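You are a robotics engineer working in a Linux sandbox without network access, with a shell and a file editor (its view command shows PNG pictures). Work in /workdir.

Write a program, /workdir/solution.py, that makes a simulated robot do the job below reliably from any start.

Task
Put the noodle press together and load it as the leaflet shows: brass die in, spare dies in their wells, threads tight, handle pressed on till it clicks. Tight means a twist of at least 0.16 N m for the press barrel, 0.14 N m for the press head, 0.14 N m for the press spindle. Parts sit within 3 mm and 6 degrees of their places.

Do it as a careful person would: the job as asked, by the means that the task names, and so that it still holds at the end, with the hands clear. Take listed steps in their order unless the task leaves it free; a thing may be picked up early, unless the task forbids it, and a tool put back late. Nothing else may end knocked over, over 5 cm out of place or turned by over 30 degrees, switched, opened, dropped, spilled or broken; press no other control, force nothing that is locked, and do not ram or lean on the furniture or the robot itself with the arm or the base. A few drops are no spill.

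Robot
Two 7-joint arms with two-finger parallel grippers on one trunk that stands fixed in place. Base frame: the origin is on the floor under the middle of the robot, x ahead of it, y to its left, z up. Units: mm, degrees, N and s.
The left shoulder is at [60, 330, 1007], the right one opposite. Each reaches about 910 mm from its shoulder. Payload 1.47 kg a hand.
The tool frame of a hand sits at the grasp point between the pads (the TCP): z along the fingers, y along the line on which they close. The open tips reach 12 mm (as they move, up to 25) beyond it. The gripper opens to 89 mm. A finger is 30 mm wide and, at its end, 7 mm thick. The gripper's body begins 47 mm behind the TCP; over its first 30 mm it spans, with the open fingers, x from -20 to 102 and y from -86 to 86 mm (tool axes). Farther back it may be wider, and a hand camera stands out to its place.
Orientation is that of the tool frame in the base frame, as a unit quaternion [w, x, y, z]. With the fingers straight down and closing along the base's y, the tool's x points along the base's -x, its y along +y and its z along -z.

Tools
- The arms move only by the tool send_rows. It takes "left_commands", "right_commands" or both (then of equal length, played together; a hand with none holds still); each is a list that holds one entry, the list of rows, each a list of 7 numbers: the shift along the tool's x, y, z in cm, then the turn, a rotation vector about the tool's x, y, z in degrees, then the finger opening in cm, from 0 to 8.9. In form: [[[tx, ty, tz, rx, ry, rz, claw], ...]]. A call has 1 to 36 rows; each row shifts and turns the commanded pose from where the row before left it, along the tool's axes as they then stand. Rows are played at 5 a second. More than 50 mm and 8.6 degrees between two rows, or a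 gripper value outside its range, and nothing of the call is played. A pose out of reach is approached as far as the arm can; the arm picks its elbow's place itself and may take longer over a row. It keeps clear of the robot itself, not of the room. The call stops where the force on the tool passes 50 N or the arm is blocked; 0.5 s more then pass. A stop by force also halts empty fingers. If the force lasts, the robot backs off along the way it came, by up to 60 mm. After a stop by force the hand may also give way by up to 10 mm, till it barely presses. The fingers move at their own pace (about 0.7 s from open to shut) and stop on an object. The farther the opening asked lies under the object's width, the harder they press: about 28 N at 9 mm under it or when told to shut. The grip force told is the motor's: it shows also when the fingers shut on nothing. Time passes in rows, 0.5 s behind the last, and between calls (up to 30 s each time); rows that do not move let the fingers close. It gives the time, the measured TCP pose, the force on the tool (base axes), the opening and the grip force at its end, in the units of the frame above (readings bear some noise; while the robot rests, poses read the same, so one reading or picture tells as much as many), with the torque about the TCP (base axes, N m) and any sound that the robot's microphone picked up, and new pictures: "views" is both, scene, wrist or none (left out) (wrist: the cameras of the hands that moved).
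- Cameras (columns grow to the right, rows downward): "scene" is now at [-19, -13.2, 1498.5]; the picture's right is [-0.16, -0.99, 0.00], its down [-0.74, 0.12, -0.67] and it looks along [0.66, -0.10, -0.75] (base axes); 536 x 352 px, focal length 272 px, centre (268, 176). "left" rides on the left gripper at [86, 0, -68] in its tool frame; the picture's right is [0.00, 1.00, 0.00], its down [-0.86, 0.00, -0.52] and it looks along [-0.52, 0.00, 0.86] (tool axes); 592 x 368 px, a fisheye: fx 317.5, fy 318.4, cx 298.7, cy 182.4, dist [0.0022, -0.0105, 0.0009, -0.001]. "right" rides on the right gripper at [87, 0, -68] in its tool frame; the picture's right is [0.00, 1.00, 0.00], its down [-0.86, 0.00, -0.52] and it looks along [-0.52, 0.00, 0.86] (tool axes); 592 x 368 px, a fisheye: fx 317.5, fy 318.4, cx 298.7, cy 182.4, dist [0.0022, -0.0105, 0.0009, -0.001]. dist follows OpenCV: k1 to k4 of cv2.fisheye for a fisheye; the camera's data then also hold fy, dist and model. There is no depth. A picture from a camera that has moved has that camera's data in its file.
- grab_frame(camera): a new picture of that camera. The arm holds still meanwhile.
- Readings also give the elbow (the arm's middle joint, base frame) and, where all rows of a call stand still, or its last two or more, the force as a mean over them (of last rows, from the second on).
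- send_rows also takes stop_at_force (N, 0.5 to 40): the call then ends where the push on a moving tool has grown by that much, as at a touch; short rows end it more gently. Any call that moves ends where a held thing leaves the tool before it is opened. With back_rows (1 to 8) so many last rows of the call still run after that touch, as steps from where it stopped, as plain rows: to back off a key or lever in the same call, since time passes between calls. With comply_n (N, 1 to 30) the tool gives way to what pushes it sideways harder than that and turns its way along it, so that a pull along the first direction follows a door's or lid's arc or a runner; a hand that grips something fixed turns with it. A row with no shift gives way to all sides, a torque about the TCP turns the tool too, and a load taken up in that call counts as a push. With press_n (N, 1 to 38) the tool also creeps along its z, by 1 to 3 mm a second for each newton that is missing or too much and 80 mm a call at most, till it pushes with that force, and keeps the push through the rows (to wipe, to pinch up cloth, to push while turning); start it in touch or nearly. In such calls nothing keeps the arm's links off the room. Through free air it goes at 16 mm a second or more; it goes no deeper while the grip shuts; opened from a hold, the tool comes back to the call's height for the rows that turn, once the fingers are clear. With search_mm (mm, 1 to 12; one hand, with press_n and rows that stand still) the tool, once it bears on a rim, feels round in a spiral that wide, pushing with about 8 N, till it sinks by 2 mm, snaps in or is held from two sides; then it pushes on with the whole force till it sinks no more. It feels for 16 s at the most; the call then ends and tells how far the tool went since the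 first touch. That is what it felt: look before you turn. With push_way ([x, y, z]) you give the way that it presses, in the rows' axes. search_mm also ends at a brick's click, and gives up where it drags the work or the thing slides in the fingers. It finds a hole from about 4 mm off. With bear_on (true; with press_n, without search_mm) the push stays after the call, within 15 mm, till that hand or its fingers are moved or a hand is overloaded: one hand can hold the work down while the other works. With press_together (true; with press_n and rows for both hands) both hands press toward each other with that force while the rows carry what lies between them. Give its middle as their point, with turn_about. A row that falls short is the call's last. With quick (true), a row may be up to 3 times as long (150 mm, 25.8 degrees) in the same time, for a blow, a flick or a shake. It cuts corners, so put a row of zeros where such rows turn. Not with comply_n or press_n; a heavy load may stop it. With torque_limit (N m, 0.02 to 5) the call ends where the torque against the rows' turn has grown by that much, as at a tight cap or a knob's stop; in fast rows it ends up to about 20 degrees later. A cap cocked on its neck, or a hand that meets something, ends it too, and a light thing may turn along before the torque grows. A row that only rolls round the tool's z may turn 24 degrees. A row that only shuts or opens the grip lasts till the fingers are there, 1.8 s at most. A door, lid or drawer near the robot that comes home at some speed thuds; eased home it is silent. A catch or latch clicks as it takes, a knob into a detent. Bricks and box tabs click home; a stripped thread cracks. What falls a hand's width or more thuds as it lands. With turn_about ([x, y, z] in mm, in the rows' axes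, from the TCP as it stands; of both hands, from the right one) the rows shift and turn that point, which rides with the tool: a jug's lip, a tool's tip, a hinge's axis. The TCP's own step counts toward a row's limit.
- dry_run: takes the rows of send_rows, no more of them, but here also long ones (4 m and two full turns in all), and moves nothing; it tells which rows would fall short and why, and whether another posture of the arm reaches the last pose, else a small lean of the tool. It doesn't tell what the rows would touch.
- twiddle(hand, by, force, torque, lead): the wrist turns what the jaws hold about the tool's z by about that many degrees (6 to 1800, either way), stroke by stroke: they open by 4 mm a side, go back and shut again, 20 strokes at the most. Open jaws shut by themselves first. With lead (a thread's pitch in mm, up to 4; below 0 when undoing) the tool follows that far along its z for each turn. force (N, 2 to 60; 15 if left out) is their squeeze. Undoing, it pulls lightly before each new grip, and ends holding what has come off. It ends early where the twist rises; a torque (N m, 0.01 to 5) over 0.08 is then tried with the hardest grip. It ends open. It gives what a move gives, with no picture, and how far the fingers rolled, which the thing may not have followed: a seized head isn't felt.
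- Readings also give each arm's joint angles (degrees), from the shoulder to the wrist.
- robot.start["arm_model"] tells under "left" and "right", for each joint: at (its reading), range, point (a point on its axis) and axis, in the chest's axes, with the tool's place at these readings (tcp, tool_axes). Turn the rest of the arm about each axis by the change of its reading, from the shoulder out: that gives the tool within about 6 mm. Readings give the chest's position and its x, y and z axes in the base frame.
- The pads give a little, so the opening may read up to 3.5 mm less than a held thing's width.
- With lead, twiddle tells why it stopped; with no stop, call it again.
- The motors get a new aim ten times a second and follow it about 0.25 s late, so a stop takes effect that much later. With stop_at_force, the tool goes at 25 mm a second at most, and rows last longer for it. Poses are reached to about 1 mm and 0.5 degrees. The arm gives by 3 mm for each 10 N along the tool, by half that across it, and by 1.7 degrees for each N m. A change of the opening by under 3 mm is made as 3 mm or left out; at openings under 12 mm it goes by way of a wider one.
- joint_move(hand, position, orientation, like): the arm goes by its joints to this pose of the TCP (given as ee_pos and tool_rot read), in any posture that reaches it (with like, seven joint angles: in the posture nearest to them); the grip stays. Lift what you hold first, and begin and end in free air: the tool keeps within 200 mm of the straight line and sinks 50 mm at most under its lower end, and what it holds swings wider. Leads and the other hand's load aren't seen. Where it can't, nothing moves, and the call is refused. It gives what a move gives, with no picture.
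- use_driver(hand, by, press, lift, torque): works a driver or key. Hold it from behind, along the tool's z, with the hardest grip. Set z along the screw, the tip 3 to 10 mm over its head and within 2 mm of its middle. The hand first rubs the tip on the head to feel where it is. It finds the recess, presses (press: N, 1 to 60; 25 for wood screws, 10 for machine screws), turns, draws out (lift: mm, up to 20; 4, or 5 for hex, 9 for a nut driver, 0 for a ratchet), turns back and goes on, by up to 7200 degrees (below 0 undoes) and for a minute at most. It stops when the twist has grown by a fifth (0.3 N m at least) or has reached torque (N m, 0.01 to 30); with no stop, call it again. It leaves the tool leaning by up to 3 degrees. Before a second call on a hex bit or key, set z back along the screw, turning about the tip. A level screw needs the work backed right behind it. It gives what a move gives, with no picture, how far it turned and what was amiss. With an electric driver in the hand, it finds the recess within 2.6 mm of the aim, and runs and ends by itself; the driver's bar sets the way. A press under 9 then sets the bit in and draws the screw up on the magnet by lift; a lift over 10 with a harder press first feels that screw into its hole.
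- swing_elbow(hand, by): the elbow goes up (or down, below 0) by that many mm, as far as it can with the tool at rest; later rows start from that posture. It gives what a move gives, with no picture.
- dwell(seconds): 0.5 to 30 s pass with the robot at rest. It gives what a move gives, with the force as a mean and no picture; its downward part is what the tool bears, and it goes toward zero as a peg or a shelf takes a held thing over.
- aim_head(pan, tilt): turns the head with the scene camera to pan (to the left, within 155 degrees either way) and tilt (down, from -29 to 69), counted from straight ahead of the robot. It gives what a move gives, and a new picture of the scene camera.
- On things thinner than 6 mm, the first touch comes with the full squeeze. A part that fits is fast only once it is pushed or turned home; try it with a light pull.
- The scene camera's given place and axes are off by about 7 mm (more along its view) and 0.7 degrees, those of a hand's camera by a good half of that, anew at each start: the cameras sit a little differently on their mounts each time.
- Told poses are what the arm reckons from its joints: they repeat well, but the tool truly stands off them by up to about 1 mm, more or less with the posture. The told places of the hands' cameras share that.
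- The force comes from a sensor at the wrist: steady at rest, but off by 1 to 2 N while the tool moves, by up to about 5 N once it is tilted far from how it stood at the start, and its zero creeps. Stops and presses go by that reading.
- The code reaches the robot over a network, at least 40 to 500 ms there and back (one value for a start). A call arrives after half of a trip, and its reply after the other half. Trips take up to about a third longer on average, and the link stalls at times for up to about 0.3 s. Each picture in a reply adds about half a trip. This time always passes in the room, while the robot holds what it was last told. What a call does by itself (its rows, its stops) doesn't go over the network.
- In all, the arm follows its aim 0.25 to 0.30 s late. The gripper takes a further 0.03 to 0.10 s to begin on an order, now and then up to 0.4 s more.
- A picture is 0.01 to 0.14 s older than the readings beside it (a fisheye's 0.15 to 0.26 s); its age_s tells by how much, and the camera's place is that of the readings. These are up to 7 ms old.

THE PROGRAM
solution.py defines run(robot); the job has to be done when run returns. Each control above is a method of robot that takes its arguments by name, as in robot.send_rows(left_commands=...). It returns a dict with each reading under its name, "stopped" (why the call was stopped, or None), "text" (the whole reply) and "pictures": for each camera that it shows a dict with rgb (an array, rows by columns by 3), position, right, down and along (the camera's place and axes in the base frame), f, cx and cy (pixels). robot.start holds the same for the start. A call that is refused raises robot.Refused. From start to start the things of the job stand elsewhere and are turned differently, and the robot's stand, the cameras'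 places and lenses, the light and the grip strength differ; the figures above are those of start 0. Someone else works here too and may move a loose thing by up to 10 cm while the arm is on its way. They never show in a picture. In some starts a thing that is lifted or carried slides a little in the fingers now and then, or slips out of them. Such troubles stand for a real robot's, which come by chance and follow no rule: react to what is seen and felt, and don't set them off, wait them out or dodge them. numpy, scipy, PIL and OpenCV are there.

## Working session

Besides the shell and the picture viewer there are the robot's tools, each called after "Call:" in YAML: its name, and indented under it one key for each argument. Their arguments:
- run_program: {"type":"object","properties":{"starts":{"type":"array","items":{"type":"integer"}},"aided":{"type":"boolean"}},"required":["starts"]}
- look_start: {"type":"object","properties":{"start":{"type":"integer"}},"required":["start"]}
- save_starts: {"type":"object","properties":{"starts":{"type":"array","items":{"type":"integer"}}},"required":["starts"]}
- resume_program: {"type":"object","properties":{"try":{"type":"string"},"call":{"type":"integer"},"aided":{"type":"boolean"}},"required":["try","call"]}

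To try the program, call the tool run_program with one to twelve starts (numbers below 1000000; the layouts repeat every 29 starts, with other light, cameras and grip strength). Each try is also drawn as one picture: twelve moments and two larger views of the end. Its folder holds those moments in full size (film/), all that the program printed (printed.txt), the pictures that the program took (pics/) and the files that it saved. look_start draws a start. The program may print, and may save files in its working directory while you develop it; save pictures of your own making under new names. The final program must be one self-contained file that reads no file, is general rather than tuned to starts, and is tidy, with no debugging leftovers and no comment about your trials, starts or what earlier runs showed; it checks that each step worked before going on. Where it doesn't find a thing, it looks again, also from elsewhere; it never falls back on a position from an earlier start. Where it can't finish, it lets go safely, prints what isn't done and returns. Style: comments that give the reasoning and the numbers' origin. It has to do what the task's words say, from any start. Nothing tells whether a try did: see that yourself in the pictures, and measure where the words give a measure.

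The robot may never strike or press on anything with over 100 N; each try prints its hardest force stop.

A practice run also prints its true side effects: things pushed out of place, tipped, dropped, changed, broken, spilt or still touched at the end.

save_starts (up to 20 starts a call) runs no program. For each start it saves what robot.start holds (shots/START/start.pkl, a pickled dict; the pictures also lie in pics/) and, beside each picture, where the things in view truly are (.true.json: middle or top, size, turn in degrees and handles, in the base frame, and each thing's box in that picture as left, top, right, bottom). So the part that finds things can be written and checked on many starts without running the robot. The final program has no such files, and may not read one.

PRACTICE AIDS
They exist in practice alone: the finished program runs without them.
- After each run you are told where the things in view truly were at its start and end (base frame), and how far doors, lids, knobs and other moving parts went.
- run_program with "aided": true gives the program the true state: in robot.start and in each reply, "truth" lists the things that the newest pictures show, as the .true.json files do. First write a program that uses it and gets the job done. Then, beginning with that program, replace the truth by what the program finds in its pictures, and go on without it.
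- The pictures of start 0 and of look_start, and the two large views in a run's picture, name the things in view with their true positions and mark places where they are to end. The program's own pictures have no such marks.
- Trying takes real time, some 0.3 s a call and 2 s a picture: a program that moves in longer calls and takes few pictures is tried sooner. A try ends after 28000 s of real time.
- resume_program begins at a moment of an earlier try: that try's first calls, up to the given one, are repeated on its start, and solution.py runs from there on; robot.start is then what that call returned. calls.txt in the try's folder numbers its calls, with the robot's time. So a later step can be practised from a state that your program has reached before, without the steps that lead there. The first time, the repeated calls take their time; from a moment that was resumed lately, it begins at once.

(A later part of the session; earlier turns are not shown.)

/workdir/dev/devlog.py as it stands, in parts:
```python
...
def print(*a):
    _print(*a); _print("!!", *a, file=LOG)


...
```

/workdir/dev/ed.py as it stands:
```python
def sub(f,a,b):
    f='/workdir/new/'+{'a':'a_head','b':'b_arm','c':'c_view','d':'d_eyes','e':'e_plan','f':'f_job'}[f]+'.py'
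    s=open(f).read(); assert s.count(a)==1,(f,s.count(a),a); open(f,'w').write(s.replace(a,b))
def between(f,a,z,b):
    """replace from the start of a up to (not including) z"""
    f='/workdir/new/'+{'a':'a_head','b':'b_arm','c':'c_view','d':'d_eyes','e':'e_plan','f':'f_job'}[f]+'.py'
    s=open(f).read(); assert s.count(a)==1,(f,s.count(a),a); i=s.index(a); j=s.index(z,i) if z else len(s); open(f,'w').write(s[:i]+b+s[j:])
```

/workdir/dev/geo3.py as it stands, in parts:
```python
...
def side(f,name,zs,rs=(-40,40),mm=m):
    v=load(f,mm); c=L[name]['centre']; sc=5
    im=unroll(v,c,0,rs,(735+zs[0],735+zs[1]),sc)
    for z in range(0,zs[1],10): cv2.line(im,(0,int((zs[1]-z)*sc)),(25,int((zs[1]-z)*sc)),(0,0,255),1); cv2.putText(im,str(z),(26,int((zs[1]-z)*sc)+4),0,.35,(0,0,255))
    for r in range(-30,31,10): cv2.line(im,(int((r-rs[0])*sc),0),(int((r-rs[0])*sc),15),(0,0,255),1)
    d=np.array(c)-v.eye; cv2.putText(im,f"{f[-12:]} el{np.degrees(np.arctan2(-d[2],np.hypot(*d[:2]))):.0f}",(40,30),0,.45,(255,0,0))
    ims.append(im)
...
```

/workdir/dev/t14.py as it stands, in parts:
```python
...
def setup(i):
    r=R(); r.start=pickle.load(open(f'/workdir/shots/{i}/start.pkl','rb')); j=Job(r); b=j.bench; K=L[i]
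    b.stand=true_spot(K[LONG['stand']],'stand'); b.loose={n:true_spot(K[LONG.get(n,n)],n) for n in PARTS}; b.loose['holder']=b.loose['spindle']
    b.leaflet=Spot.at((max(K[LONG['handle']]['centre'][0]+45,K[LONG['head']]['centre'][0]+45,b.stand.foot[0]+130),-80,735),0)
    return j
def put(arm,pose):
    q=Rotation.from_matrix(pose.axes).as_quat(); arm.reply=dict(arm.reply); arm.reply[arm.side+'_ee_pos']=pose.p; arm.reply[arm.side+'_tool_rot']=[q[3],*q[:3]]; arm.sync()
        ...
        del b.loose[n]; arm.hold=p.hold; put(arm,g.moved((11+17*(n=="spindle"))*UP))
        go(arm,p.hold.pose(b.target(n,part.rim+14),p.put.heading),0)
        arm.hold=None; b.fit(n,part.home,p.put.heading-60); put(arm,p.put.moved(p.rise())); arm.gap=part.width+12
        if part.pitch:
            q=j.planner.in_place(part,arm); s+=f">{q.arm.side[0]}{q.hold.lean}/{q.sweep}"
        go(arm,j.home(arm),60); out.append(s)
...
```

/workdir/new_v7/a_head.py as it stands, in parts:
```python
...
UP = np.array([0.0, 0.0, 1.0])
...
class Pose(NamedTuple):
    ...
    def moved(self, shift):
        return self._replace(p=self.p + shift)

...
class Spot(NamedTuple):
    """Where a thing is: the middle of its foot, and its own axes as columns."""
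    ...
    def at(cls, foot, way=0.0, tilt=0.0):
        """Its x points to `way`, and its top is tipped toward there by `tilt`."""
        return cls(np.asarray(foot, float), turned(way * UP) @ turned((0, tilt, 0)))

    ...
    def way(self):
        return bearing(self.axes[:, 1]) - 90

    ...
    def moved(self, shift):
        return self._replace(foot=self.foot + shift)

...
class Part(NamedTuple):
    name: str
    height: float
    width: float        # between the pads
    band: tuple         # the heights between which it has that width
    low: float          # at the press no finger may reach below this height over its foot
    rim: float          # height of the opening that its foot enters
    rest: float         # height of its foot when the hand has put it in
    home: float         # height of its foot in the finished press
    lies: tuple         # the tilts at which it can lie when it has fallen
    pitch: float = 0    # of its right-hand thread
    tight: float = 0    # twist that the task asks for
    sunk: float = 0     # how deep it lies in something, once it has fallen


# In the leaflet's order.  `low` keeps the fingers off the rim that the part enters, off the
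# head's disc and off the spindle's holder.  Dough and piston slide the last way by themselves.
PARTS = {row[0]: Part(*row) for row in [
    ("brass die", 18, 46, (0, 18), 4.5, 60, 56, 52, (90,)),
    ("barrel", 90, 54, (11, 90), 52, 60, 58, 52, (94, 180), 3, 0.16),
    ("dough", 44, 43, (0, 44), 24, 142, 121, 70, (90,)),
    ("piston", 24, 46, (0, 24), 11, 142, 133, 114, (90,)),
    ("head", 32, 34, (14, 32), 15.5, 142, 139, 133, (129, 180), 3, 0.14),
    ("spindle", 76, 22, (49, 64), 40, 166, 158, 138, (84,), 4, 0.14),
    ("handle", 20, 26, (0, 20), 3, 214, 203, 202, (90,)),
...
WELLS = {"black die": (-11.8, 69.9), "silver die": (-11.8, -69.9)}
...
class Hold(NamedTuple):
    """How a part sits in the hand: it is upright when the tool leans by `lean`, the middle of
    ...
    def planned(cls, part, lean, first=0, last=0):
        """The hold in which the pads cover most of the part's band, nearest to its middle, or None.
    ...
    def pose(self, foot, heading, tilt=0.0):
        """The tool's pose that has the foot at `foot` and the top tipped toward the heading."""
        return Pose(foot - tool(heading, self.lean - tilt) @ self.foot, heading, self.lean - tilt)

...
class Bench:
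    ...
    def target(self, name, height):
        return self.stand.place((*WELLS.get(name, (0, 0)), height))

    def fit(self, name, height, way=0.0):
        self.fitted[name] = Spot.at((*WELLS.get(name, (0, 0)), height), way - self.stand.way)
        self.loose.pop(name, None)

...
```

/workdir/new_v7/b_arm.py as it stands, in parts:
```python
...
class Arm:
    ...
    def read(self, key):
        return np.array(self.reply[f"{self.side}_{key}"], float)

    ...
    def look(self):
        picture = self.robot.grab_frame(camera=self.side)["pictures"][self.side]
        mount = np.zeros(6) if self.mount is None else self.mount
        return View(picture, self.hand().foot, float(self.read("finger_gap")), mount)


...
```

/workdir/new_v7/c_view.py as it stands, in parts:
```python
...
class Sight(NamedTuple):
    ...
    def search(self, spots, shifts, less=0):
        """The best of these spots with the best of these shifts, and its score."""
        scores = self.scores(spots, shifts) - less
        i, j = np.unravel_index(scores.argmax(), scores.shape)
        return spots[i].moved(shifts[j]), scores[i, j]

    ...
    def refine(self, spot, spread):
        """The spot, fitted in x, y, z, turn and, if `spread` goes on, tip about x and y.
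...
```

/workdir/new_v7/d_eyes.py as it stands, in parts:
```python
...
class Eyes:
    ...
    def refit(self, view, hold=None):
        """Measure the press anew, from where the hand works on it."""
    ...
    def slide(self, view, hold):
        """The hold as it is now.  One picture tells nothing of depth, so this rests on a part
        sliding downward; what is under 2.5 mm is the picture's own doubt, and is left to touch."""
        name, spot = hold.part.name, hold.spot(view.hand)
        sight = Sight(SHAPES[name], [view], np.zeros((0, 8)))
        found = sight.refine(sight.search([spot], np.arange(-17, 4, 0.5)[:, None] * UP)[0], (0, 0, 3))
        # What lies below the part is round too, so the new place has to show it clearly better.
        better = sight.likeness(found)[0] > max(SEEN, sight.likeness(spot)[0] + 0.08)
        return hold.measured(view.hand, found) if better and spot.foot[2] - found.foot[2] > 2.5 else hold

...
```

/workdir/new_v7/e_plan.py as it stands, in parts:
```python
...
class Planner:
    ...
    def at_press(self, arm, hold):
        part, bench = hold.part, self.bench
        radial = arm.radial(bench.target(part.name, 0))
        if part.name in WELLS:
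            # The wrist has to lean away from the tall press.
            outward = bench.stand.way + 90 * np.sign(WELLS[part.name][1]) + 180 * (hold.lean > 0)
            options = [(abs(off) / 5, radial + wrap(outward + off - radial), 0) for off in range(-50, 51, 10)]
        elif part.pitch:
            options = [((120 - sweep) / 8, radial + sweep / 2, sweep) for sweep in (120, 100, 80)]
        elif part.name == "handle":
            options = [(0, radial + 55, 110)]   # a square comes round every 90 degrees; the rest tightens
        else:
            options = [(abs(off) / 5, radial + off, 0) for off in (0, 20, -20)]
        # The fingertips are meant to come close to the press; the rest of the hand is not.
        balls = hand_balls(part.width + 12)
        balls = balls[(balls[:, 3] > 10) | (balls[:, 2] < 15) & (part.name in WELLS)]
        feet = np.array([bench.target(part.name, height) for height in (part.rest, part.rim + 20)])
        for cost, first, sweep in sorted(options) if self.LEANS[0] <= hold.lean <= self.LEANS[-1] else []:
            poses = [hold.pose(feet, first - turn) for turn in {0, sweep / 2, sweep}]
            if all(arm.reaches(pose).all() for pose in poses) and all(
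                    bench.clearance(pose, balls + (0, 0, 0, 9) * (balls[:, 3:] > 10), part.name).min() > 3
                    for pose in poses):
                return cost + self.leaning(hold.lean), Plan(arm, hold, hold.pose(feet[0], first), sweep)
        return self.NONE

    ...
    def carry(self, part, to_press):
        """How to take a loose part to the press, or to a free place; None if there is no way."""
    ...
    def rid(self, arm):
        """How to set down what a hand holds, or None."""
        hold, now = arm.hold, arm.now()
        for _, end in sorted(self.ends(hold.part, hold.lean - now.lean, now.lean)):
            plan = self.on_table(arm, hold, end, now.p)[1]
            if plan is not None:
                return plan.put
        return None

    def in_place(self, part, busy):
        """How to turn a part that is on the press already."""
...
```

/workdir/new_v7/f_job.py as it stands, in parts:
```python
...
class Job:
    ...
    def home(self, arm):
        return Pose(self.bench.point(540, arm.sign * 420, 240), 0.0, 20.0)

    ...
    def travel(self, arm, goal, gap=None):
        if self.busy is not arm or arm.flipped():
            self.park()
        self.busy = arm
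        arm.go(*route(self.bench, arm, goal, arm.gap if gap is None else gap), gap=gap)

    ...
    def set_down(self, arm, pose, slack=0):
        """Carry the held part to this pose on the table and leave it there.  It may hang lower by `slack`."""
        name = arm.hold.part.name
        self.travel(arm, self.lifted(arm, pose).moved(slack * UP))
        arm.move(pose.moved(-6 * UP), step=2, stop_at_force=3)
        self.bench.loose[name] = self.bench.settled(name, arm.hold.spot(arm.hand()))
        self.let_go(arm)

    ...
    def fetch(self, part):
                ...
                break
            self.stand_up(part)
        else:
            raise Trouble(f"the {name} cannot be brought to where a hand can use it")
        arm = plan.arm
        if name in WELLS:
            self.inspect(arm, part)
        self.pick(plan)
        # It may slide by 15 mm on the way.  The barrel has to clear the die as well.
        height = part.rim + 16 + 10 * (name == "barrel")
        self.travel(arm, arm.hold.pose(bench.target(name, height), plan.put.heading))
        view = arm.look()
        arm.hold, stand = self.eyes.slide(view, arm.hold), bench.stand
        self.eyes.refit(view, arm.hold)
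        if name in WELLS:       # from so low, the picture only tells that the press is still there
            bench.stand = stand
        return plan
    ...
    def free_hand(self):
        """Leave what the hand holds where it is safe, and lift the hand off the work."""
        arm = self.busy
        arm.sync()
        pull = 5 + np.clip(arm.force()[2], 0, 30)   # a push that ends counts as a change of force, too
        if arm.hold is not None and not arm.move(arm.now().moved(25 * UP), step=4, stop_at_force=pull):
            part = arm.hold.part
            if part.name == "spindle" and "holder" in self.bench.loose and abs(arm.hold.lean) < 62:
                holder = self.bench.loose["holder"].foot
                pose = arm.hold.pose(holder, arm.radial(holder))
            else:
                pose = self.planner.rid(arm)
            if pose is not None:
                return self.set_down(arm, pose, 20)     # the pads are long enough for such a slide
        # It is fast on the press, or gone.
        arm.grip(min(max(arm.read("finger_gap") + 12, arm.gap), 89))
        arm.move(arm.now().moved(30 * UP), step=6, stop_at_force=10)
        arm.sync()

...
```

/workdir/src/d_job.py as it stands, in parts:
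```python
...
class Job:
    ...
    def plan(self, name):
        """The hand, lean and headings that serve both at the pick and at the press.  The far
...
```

```bash
cd /workdir; export OMP_NUM_THREADS=1 OPENBLAS_NUM_THREADS=1; python3 - <<'E'
exec(open('dev/ed.py').read())
sub('a', '''    sunk: float = 0     # how deep it lies in something, once it has fallen
''', '''    sunk: float = 0     # how deep it lies in something, once it has fallen

    @property
    def slack(self):
        """How far it can slide before it leaves the pads."""
        return self.band[1] - self.low

    @property
    def hover(self):
        """The height at which its foot is brought over the press, so that it clears it after any slide."""
        return self.rim + self.slack + 2
''')
sub('d', '''        found = sight.refine(sight.search([spot], np.arange(-17, 4, 0.5)[:, None] * UP)[0], (0, 0, 3))
''', '''        found = sight.refine(sight.search([spot], np.arange(-hold.part.slack, 4, 0.5)[:, None] * UP)[0], (0, 0, 3))
''')
sub('e', "(part.rest, part.rim + 20)", "(part.rest, part.hover + 4)")
between('f', '''        # It may slide by 15 mm on the way.''', '''        return plan

    def foot_height''', '''        self.travel(arm, arm.hold.pose(bench.target(name, part.hover), plan.put.heading))
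        view = arm.look()
        arm.hold, stand = self.eyes.slide(view, arm.hold), bench.stand
        self.eyes.refit(view, arm.hold)
        # From as low as the wells, the picture only tells that the press is still there.  Elsewhere the load
        # hides part of it, so what differs by less than the two pictures' doubt is taken by half.
        shift = bench.stand.foot - stand.foot
        if name in WELLS or np.linalg.norm(shift) < 4:
            bench.stand = stand.moved(shift / 2 * (name not in WELLS))
''')
sub('f', '''                return self.set_down(arm, pose, 20)     # the pads are long enough for such a slide
''', '''                return self.set_down(arm, pose, PARTS[part.name].slack)
''')
E
sed -i 's/b.target(n,part.rim+14)/b.target(n,part.hover)/' dev/t14.py; cd dev; (python3 t14.py 0 > /tmp/d0.txt 2>&1 &) ; python3 t14.py 1 > /tmp/d1.txt 2>&1; sleep 15; cat /tmp/d0.txt /tmp/d1.txt | grep -cE 'ROUTE|FAIL'; paste <(cat /tmp/c0.txt /tmp/c1.txt | cut -d'|' -f2,6) <(cat /tmp/d0.txt /tmp/d1.txt | cut -d'|' -f2,6) <(cat /tmp/d0.txt /tmp/d1.txt | awk '{print $NF}')
```

```text
0
bar l+25 +2 80>l28/100|spi r+16 +3 80>r22/120	bar l+25 +2 80>l25/80|spi r+16 +3 80>r19/100	16
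bar l+16 +3 100>l16/100|spi r+10 +3 120>r10/120	bar l+16 +3 80>l19/100|spi r+13 +3 120>r13/120	14
bar l+16 +0 100>l16/100|spi r+10 +3 120>r10/120	bar l+16 +0 80>l19/100|spi r+13 +3 120>r13/120	14
bar l+28 +3 80>l28/80|spi r+22 +3 80>r25/100	bar l+28 +3 80>l28/80|spi r+22 +3 80>r25/100	15
bar l+25 -2 80>l25/80|spi r+16 +3 100>r16/100	bar l+25 -2 80>l25/80|spi r+16 +3 80>r22/120	15
bar l+16 +4 80>l19/100|spi r+16 +3 120>r16/120	bar l+19 +4 80>l22/100|spi r+13 +3 100>r19/120	14
bar l+16 -5 100>l19/120|spi r+13 +3 120>r13/120	bar l+16 -5 100>l16/100|spi r+16 +3 120>r16/120	14
bar l+25 +3 120>l16/120|spi r+10 +3 120>r10/120	bar l+25 +3 120>l19/120|spi r+13 +3 120>r13/120	14
bar l+13 -3 100>l19/120|spi r+16 +3 120>r16/120	bar l+16 -3 100>l16/100|spi r+16 +3 120>r16/120	14
bar l+37 -16 120>l10/120|spi r+10 +3 120>r10/120	bar l+37 -16 120>l13/120|spi r+10 +3 120>r10/120	14
bar l+43 -33 120>l19/100|spi r+13 +3 100>r19/120	bar l+43 -33 120>l22/100|spi r+16 +3 100>r19/120	14
bar l+16 +1 80>l16/80|spi r+10 +3 120>r10/120	bar l+19 +1 80>l22/100|spi r+13 +3 120>r13/120	14
bar l+25 +5 120>l10/120|spi r+10 +3 120>r10/120	bar l+25 +5 120>l13/120|spi r+10 +3 120>r10/120	14
bar l+28 -0 80>l28/80|spi r+22 +3 80>r25/100	bar l+28 -0 80>l28/80|spi r+22 +3 80>r22/80	17
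bar l+16 -1 80>l19/100|spi r+16 +3 120>r16/120	bar l+16 -1 80>l16/80|spi r+16 +3 120>r16/120	14
bar l+37 -17 120>l16/120|spi r+10 +3 120>r10/120	bar l+37 -17 120>l19/120|spi r+13 +3 120>r13/120	14
bar l+16 -4 100>l16/100|spi r+10 +3 120>r10/120	bar l+16 -4 80>l22/120|spi r+13 +3 120>r13/120	14
bar l+22 -1 80>l25/100|spi r+16 +3 80>r22/120	bar l+22 -1 80>l22/80|spi r+16 +3 80>r19/100	17
bar l+25 +1 80>l25/80|spi r+19 +3 80>r22/100	bar l+25 +1 80>l25/80|spi r+19 +3 80>r22/100	16
bar l+22 -5 80>l22/80|spi r+16 +3 80>r19/100	bar l+25 -5 80>l28/100|spi r+16 +3 80>r16/80	16
bar l+13 +4 100>l19/120|spi r+10 +3 120>r10/120	bar l+16 +4 100>l19/120|spi r+10 +3 120>r10/120	14
bar l+25 +3 80>l28/100|spi r+16 +3 100>r16/100	bar l+25 +3 80>l25/80|spi r+16 +3 80>r19/100	16
bar l+25 -1 80>l25/80|spi r+25 +3 80>r28/100	bar l+25 -1 80>l25/80|spi r+25 +3 80>r25/80	14
bar l+13 +5 120>l13/120|spi r+10 +3 120>r10/120	bar l+16 +5 120>l16/120|spi r+10 +3 120>r10/120	14
bar l+13 -3 100>l19/120|spi r+10 +3 120>r10/120	bar l+16 -3 100>l16/100|spi r+10 +3 120>r10/120	14
bar l+34 -2 80>l34/80|spi r+28 +3 80>r31/100	bar l+37 -2 80>l37/80|spi r+28 +3 80>r28/80	15
bar l+19 +5 80>l22/100|spi r+16 +3 100>r16/100	bar l+19 +5 80>l19/80|spi r+16 +3 100>r16/100	16
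bar l+19 -2 80>l22/100|spi r+16 +3 100>r19/120	bar l+19 -2 80>l19/80|spi r+16 +3 100>r16/100	14
bar l+16 -5 100>l16/100|spi r+10 +3 120>r10/120	bar l+16 -5 80>l22/120|spi r+13 +3 120>r13/120	14
```

```bash
cd /workdir/dev; export OMP_NUM_THREADS=1 OPENBLAS_NUM_THREADS=1; cat > t34.py <<'E'
from t14 import *
for x,y in [(x,y) for x in (600,640,780,800,820,840) for y in (-150,-50,50)][int(sys.argv[1])::2]:
    j=setup(7); b=j.bench; out=[]
    b.stand=b.stand.moved(np.array([x,y,735])-b.stand.foot); b.leaflet=Spot.at((max(x+110,900),-80,735),0)
    if x<700:
        for n,s in list(b.loose.items()):
            if np.linalg.norm(s.foot-b.stand.foot)<160: b.loose[n]=s.moved((0,330*np.sign(s.foot[1]-y)+y-s.foot[1],0))
    for a in j.arms: put(a,j.home(a))
    for n,part in PARTS.items():
        p=j.planner.carry(part,True)
        s=n[:3]+(' FAIL' if p is None else f' {p.arm.side[0]}{p.hold.lean}/{p.sweep}')
        if p is None:
            s+='('+','.join(a.side[0]+str(l) for a in j.arms for l in range(-40,62,10) if (h:=Hold.planned(part,l)) is not None and j.planner.at_press(a,h)[1] is not None)+')'
        b.fit(n,part.home)
        if part.pitch:
            try: q=j.planner.in_place(part,j.arms[1]); s+=f">{q.arm.side[0]}{q.hold.lean}/{q.sweep}"
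            except Trouble: s+='>NOTURN'
        out.append(s)
    print(x,y,'|'.join(out),flush=True)
E
(python3 t34.py 0 > /tmp/e0.txt 2>&1 &) ; python3 t34.py 1 > /tmp/e1.txt 2>&1; sleep 15; sort -n /tmp/e0.txt /tmp/e1.txt; cd ..; grep -h 'TRUTH MOVED stand' runs/*/log.txt
```

```text
600 -150 bra l10/0|bar l16/120>r10/120|dou FAIL(l10,l20,l30,l40,l50,r-20,r-10,r0,r10,r20,r30,r40)|pis r10/0|hea l16/100>r10/120|spi r10/120>r10/120|han r10/110|bla l-19/0|sil r-19/0
600 -50 bra l10/0|bar l10/120>r10/120|dou r-10/0|pis r10/0|hea l10/120>r10/120|spi r10/120>r10/120|han r10/110|bla l-19/0|sil r-19/0
600 50 bra r-10/0|bar l10/120>r10/120|dou r10/0|pis r10/0|hea l10/120>r10/120|spi r10/120>r10/120|han r10/110|bla l-19/0|sil r-19/0
640 -150 bra l13/0|bar l19/80>r10/120|dou r-13/0|pis r10/0|hea l22/80>r10/120|spi r10/120>r10/120|han r10/110|bla l-19/0|sil r-19/0
640 -50 bra l10/0|bar l10/120>r10/120|dou r10/0|pis r10/0|hea l10/120>r10/120|spi r10/120>r10/120|han r10/110|bla l-19/0|sil r-19/0
640 50 bra r10/0|bar l10/120>r10/120|dou r10/0|pis r10/0|hea l10/120>r10/120|spi r13/120>r13/120|han r13/110|bla l-19/0|sil r-19/0
780 -150 bra r10/0|bar FAIL(r20,r30,r40,r50)>r19/100|dou r16/0|pis r13/0|hea r34/120>r22/100|spi r22/80>r22/80|han r31/110|bla l-31/0|sil r-22/0
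780 -50 bra r19/0|bar l40/80>r25/80|dou r22/0|pis r22/0|hea l43/80>r28/80|spi r31/80>r31/80|han r46/110|bla l-19/0|sil r-22/0
780 50 bra l19/0|bar l25/80>l25/80|dou r31/0|pis r31/0|hea l28/80>l28/80|spi r46/80>l31/80|han FAIL(l50)|bla l-19/0|sil r-37/0
800 -150 bra r16/0|bar FAIL(r30,r40,r50)>r22/80|dou r19/0|pis r19/0|hea r34/100>r28/100|spi r28/80>r28/80|han r40/110|bla l-37/0|sil r-31/0
800 -50 bra r22/0|bar l49/80>r31/80|dou r25/0|pis r25/0|hea r34/80>r34/80|spi r37/80>r37/80|han r55/110|bla l-22/0|sil r-37/0
800 50 bra l22/0|bar l31/80>l31/80|dou l25/0|pis r37/0|hea l34/80>l34/80|spi r52/80>l37/80|han FAIL(l60)|bla l-19/0|sil r-37/0
820 -150 bra r19/0|bar FAIL(r30,r40,r50)>r28/80|dou r25/0|pis r22/0|hea r34/80>r31/80|spi r34/80>r34/80|han r49/110|bla l40/0|sil r-37/0
820 -50 bra r28/0|bar FAIL(l60,r40,r50)>r40/80|dou r31/0|pis r31/0|hea r40/80>r40/80|spi r43/80>r43/80|han FAIL()|bla l-31/0|sil r-37/0
820 50 bra l28/0|bar l40/80>l40/80|dou l31/0|pis r40/0|hea l40/80>l40/80|spi r61/80>l43/80|han FAIL()|bla l-22/0|sil r49/0
840 -150 bra r25/0|bar FAIL(r40,r50)>r37/80|dou r28/0|pis r28/0|hea r37/80>r37/80|spi r40/80>r40/80|han r61/110|bla l46/0|sil r46/0
840 -50 bra r34/0|bar FAIL(r50)>r46/80|dou r37/0|pis r34/0|hea r49/80>r49/80|spi r52/80>NOTURN|han FAIL()|bla l-37/0|sil r49/0
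840 50 bra l34/0|bar l46/80>l46/80|dou l37/0|pis r46/0|hea l49/80>l49/80|spi FAIL(l60)>NOTURN|han FAIL()|bla l-22/0|sil r49/0
   TRUTH MOVED stand [674.0, -42.0, 765.0] [733.0, -60.0, 765.0] 0
   TRUTH MOVED stand [724.0, -65.0, 765.0] [781.0, -95.0, 765.0] 0
   TRUTH MOVED stand [684.0, -53.0, 765.0] [764.0, -55.0, 765.0] 0
   TRUTH MOVED stand [745.0, -44.0, 765.0] [765.0, -67.0, 765.0] 0
   TRUTH MOVED stand [702.0, -49.0, 765.0] [728.0, 11.0, 765.0] 0
   TRUTH MOVED stand [686.0, -43.0, 765.0] [608.0, -42.0, 765.0] 0
   TRUTH MOVED stand [684.0, -53.0, 765.0] [772.0, -47.0, 765.0] 0
   TRUTH MOVED stand [684.0, -53.0, 765.0] [765.0, -43.0, 765.0] 0
```

```bash
cd /workdir && ls && cat build.sh && wc -l new/* && diff -r new new_v7
```

```text
__pycache__
build.sh
dev
final_v6.py
new
new_v1
new_v2
new_v3
new_v4
new_v5
new_v6
new_v7
pics
runs
shots
solution.py
src
src_old1
src_old2
start0
#!/bin/bash
# usage: build.sh dev|final [extra files]
cd /workdir
mode=$1; shift
cat new/a_head.py new/c_view.py new/d_eyes.py new/b_arm.py new/e_plan.py new/f_job.py > solution.py
if [ $mode = dev ]; then cat dev/devlog.py "$@" >> solution.py; fi
python3 -m py_compile solution.py; wc -l solution.py
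  384 new/a_head.py
  212 new/b_arm.py
  303 new/c_view.py
  274 new/d_eyes.py
  183 new/e_plan.py
  498 new/f_job.py
 1854 total
diff -r new/a_head.py new_v7/a_head.py
148,157d147
<     @property
<     def slack(self):
<         """How far it can slide before it leaves the pads."""
<         return self.band[1] - self.low
< 
<     @property
<     def hover(self):
<         """The height at which its foot is brought over the press, so that it clears it after any slide."""
<         return self.rim + self.slack + 2
< 
diff -r new/d_eyes.py new_v7/d_eyes.py
211c211
<         found = sight.refine(sight.search([spot], np.arange(-hold.part.slack, 4, 0.5)[:, None] * UP)[0], (0, 0, 3))
---
>         found = sight.refine(sight.search([spot], np.arange(-17, 4, 0.5)[:, None] * UP)[0], (0, 0, 3))
diff -r new/e_plan.py new_v7/e_plan.py
56c56
<         feet = np.array([bench.target(part.name, height) for height in (part.rest, part.hover + 4)])
---
>         feet = np.array([bench.target(part.name, height) for height in (part.rest, part.rim + 20)])
diff -r new/f_job.py new_v7/f_job.py
234c234,236
<         self.travel(arm, arm.hold.pose(bench.target(name, part.hover), plan.put.heading))
---
>         # It may slide by 15 mm on the way.  The barrel has to clear the die as well.
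>         height = part.rim + 16 + 10 * (name == "barrel")
>         self.travel(arm, arm.hold.pose(bench.target(name, height), plan.put.heading))
238,242c240,241
<         # From as low as the wells, the picture only tells that the press is still there.  Elsewhere the load
<         # hides part of it, so what differs by less than the two pictures' doubt is taken by half.
<         shift = bench.stand.foot - stand.foot
<         if name in WELLS or np.linalg.norm(shift) < 4:
<             bench.stand = stand.moved(shift / 2 * (name not in WELLS))
---
>         if name in WELLS:       # from so low, the picture only tells that the press is still there
>             bench.stand = stand
460c459
<                 return self.set_down(arm, pose, PARTS[part.name].slack)
---
>                 return self.set_down(arm, pose, 20)     # the pads are long enough for such a slide
```

```bash
cd /workdir && cat new/e_plan.py
```

```text
# ---------------------------------------------------------------- choosing a grip

class Plan(NamedTuple):
    arm: Arm
    hold: Hold
    put: Pose           # where the hand sets the part in, or down
    sweep: float = 0    # how far it turns there, clockwise
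    take: float = 0     # its heading at the pick, counted from the part's way
    tilt: float = 0     # of the part at the pick, counted toward the heading
    opening: float = 0

    def grasp(self, spot):
        radial = self.arm.radial(spot.foot)
        return self.hold.pose(spot.foot, radial + wrap(spot.way + self.take - radial), self.tilt)

    def rise(self):
        """The lift that takes the fingertips 15 mm over the part."""
        axes = tool(0, self.hold.lean - self.tilt)
        tubes = self.hold.spot(Spot(np.zeros(3), axes)).tubes(SHAPES[self.hold.part.name])
        return (extent(tubes, UP) - tip(self.hold.part.width) * axes[2, 2] + 15 * abs(axes[2, 0]) + 15) * UP


class Planner:
    """Finds the hand, lean and headings that serve both at the pick and at the put.  Far places
    are only reached with a leaning tool, and a part keeps its lean in the hand.  Each choice is
    (cost, plan); leaning, turning away from straight ahead and tight room all cost."""
    LEANS = [*range(-40, -9, 3), -5, 0, 5, *range(10, 62, 3)]     # beyond these the hand meets the table
    NONE = (np.inf, None)

    def __init__(self, bench, arms):
        self.bench, self.arms = bench, arms

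    @staticmethod
    def leaning(lean):
        """Under 10 degrees the fingers hide what the camera is to see."""
        return max(abs(lean), 20 - abs(lean)) ** 2 / 80

    def at_press(self, arm, hold):
        part, bench = hold.part, self.bench
        radial = arm.radial(bench.target(part.name, 0))
        if part.name in WELLS:
            # The wrist has to lean away from the tall press.
            outward = bench.stand.way + 90 * np.sign(WELLS[part.name][1]) + 180 * (hold.lean > 0)
            options = [(abs(off) / 5, radial + wrap(outward + off - radial), 0) for off in range(-50, 51, 10)]
        elif part.pitch:
            options = [((120 - sweep) / 8, radial + sweep / 2, sweep) for sweep in (120, 100, 80)]
        elif part.name == "handle":
            options = [(0, radial + 55, 110)]   # a square comes round every 90 degrees; the rest tightens
        else:
            options = [(abs(off) / 5, radial + off, 0) for off in (0, 20, -20)]
        # The fingertips are meant to come close to the press; the rest of the hand is not.
        balls = hand_balls(part.width + 12)
        balls = balls[(balls[:, 3] > 10) | (balls[:, 2] < 15) & (part.name in WELLS)]
        feet = np.array([bench.target(part.name, height) for height in (part.rest, part.hover + 4)])
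        for cost, first, sweep in sorted(options) if self.LEANS[0] <= hold.lean <= self.LEANS[-1] else []:
            poses = [hold.pose(feet, first - turn) for turn in {0, sweep / 2, sweep}]
            if all(arm.reaches(pose).all() for pose in poses) and all(
                    bench.clearance(pose, balls + (0, 0, 0, 9) * (balls[:, 3:] > 10), part.name).min() > 3
                    for pose in poses):
                return cost + self.leaning(hold.lean), Plan(arm, hold, hold.pose(feet[0], first), sweep)
        return self.NONE

    def ends(self, part, tilt, lean):
        """The tilts, with their costs, at which a part can be let go that the hand has at `tilt` while
        it leans by `lean`.  Within about half of its tipping angle it falls onto its foot.  If the
        hand cannot turn it that far, it is laid down on its side or as it was."""
        standing = 0.6 * np.degrees(np.arctan2(2 * SHAPES[part.name].tubes[0, 6], part.height))
        ends = [(end, end) for end in np.arange(0, standing, 6) if part.name != "spindle"]
        ends += [(100 + 2 * end, end) for end in sorted({*part.lies, 180}) if end < max(abs(tilt) + 20, 100)]
        ends = [(cost, end * (np.sign(tilt) or 1)) for cost, end in ends]
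        return [(cost + self.leaning(lean + tilt - end), end) for cost, end in ends
                if self.LEANS[0] <= lean + tilt - end <= self.LEANS[-1]]

    def on_table(self, arm, hold, tilt, near):
        """Set a part down at this tilt, on a free place.  One that is left lying gets its top toward
        the robot's side, from where the next grip can raise it."""
        part, bench = hold.part, self.bench
        turns = np.arange(-120, 121, 40) if abs(tilt) < 45 else np.array([-120, 120]) - 180 * (tilt < 0)
        places = lattice(np.arange(600, 720, 30), arm.sign * np.arange(60, 520, 30), [bench.table])
        away = np.linalg.norm(places - near, axis=1) / 20 + (places[:, 0] - 600) / 15
        away += np.maximum(105 - bench.room(places + 10 * UP, part.name), 0)
        balls = np.vstack([hand_balls(part.width + 12), hold.balls()])
        for place, turn in product(places[np.argsort(away)[:6]], sorted(wrap(turns), key=abs)):
            heading = arm.radial(place) + turn
            pose = hold.pose(resting(part.name, place, heading, tilt).foot, heading, tilt)
            both = pose.moved(np.array([0, 60])[:, None] * UP)
            if arm.reaches(both).all() and bench.clearance(both, balls, part.name).min() > 8:
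                return 0, Plan(arm, hold, pose)
        return self.NONE

    def taken(self, plan, tilt):
        """The plan, with the best heading and opening for the pick."""
        arm, part = plan.arm, plan.hold.part
        spot = self.bench.loose[part.name]
        if part.name == "handle" and tilt % 180 == 0:
            # Jaws that close askew swing the bar nearly into line, which lets a far one be
            # reached.  To be stood on its end, though, it has to be quite straight.
            skews = range(-40, 41, 10) if abs(wrap(plan.hold.lean - plan.put.lean, 180)) < 45 else [0]
            options = [(abs(skew), side + skew, 46 + 0.9 * abs(skew)) for side in (0, 180) for skew in skews]
        else:
            takes = [180 * (tilt < 0)] if tilt % 180 else range(0, 360, 10)
            options = [(0, take, part.width + 16) for take in takes]
        near, best = plan.put.heading - plan.sweep / 2 - arm.radial(plan.put.p), self.NONE
        for cost, take, opening in options:
            plan = plan._replace(take=take, tilt=tilt, opening=opening)
            pose = plan.grasp(spot)
            cost += abs(pose.heading - arm.radial(pose.p) - near) / 12
            both = pose.moved(np.array([0 * UP, plan.rise()]))
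            if cost < best[0] and arm.reaches(both).all():
                skip = (part.name, "holder") if part.name == "spindle" else (part.name,)
                room = min(self.bench.clearance(both, hand_balls(gap), *skip).min() for gap in (opening, part.width))
                cost += 2 * max(0, 14 - room)
                if room > 2 and cost < best[0]:
                    best = cost, plan
        return best

    def carry(self, part, to_press):
        """How to take a loose part to the press, or to a free place; None if there is no way."""
        spot, best = self.bench.loose[part.name], self.NONE
        # A slight slant rights itself in the jaws, or when the part is set down.
        tilt = round(spot.tilt) if 20 < spot.tilt < 160 else 180 * (spot.tilt > 90)
        for lean, arm, tilt in product(sorted(self.LEANS, key=self.leaning), self.arms, {tilt, -tilt}):
            # Each hand prefers its own side of the press.
            cost = self.leaning(lean) + max(0, arm.sign * (self.bench.stand.foot[1] - spot.foot[1])) / 10
            for more, end in [(0, tilt)] if to_press else self.ends(part, tilt, lean):
                hold = Hold.planned(part, lean + tilt, tilt, end) if cost + more < best[0] else None
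                if hold is None:
                    continue
                put, plan = self.at_press(arm, hold) if to_press else self.on_table(arm, hold, end, spot.foot)
                if cost + more + put < best[0]:
                    take, plan = self.taken(plan, tilt)
                    if cost + more + put + take < best[0]:
                        best = cost + more + put + take, plan
        return best[1]

    def shove(self, part):
        """How the shut fingertips can push a part over the table, to more room and nearer the robot:
        the arm, its pose behind the part and the shift; or None."""
        bench, spot, options = self.bench, self.bench.loose[part.name], []
        middle, body = spot.place(SHAPES[part.name].middle), Hold(part, spot.tilt, np.zeros(3))
        for way in map(unit, range(0, 360, 15)):
            shifts = np.arange(0, 121, 10)[:, None] * way
            room = bench.clearance(Pose(spot.foot + shifts, spot.way, 0), body.balls(), part.name)
            cost = (np.min([np.linalg.norm(middle + shifts - arm.shoulder, axis=1) for arm in self.arms], axis=0)
                    - 2 * np.minimum(room, 40) + 3 * np.maximum(620 - (middle + shifts)[:, 0], 0))
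            cost[np.logical_or.accumulate(room < min(room[0], 3) - 1.5)] = np.inf
            options += [(cost[i], arm, way, 10 * i + 10) for i in (3, 6, 9, 12) for arm in self.arms
                        if cost[i] < cost[0] - 10]
        fingers = hand_balls(0)
        for (_, arm, way, length), lean in product(sorted(options, key=lambda row: row[0]), range(10, 62, 7)):
            # The lowest place from which they meet the part within 15 mm, and nothing else.
            tips = bench.point(*middle[:2]) + lattice(range(14, 60, 5), range(0, 100, 4)) @ np.array([UP, -way])
            pose = Pose(tips - tip(0) * tool(arm.radial(middle), lean)[:, 2], arm.radial(middle), lean)
            down, along = ([pose.moved(share * shift) for share in np.linspace(0, 1, 5)]
                           for shift in (60 * UP, length * way))
            good = np.all([arm.reaches(step) for step in down + along], axis=0)
            if good.any():
                good &= bench.clearance(pose.moved(15 * way), fingers) < 0
                good &= np.all([bench.clearance(step, fingers) > 4 for step in down]
                               + [bench.clearance(step, fingers, part.name) > 2 for step in along], axis=0)
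            if good.any():
                return arm, pose._replace(p=pose.p[good.argmax()]), length * way
        return None

    def rid(self, arm):
        """How to set down what a hand holds, or None."""
        hold, now = arm.hold, arm.now()
        for _, end in sorted(self.ends(hold.part, hold.lean - now.lean, now.lean)):
            plan = self.on_table(arm, hold, end, now.p)[1]
            if plan is not None:
                return plan.put
        return None

    def in_place(self, part, busy):
        """How to turn a part that is on the press already."""
        options = [(cost + 12 * (arm is not busy), plan) for arm, lean in product(self.arms, range(10, 50, 3))
                   for cost, plan in [self.at_press(arm, Hold.planned(part, lean))]]
        plan = min(options, key=lambda option: option[0])[1]
        if plan is None:
            raise Trouble(f"no hand can turn the {part.name}")
        return plan
```

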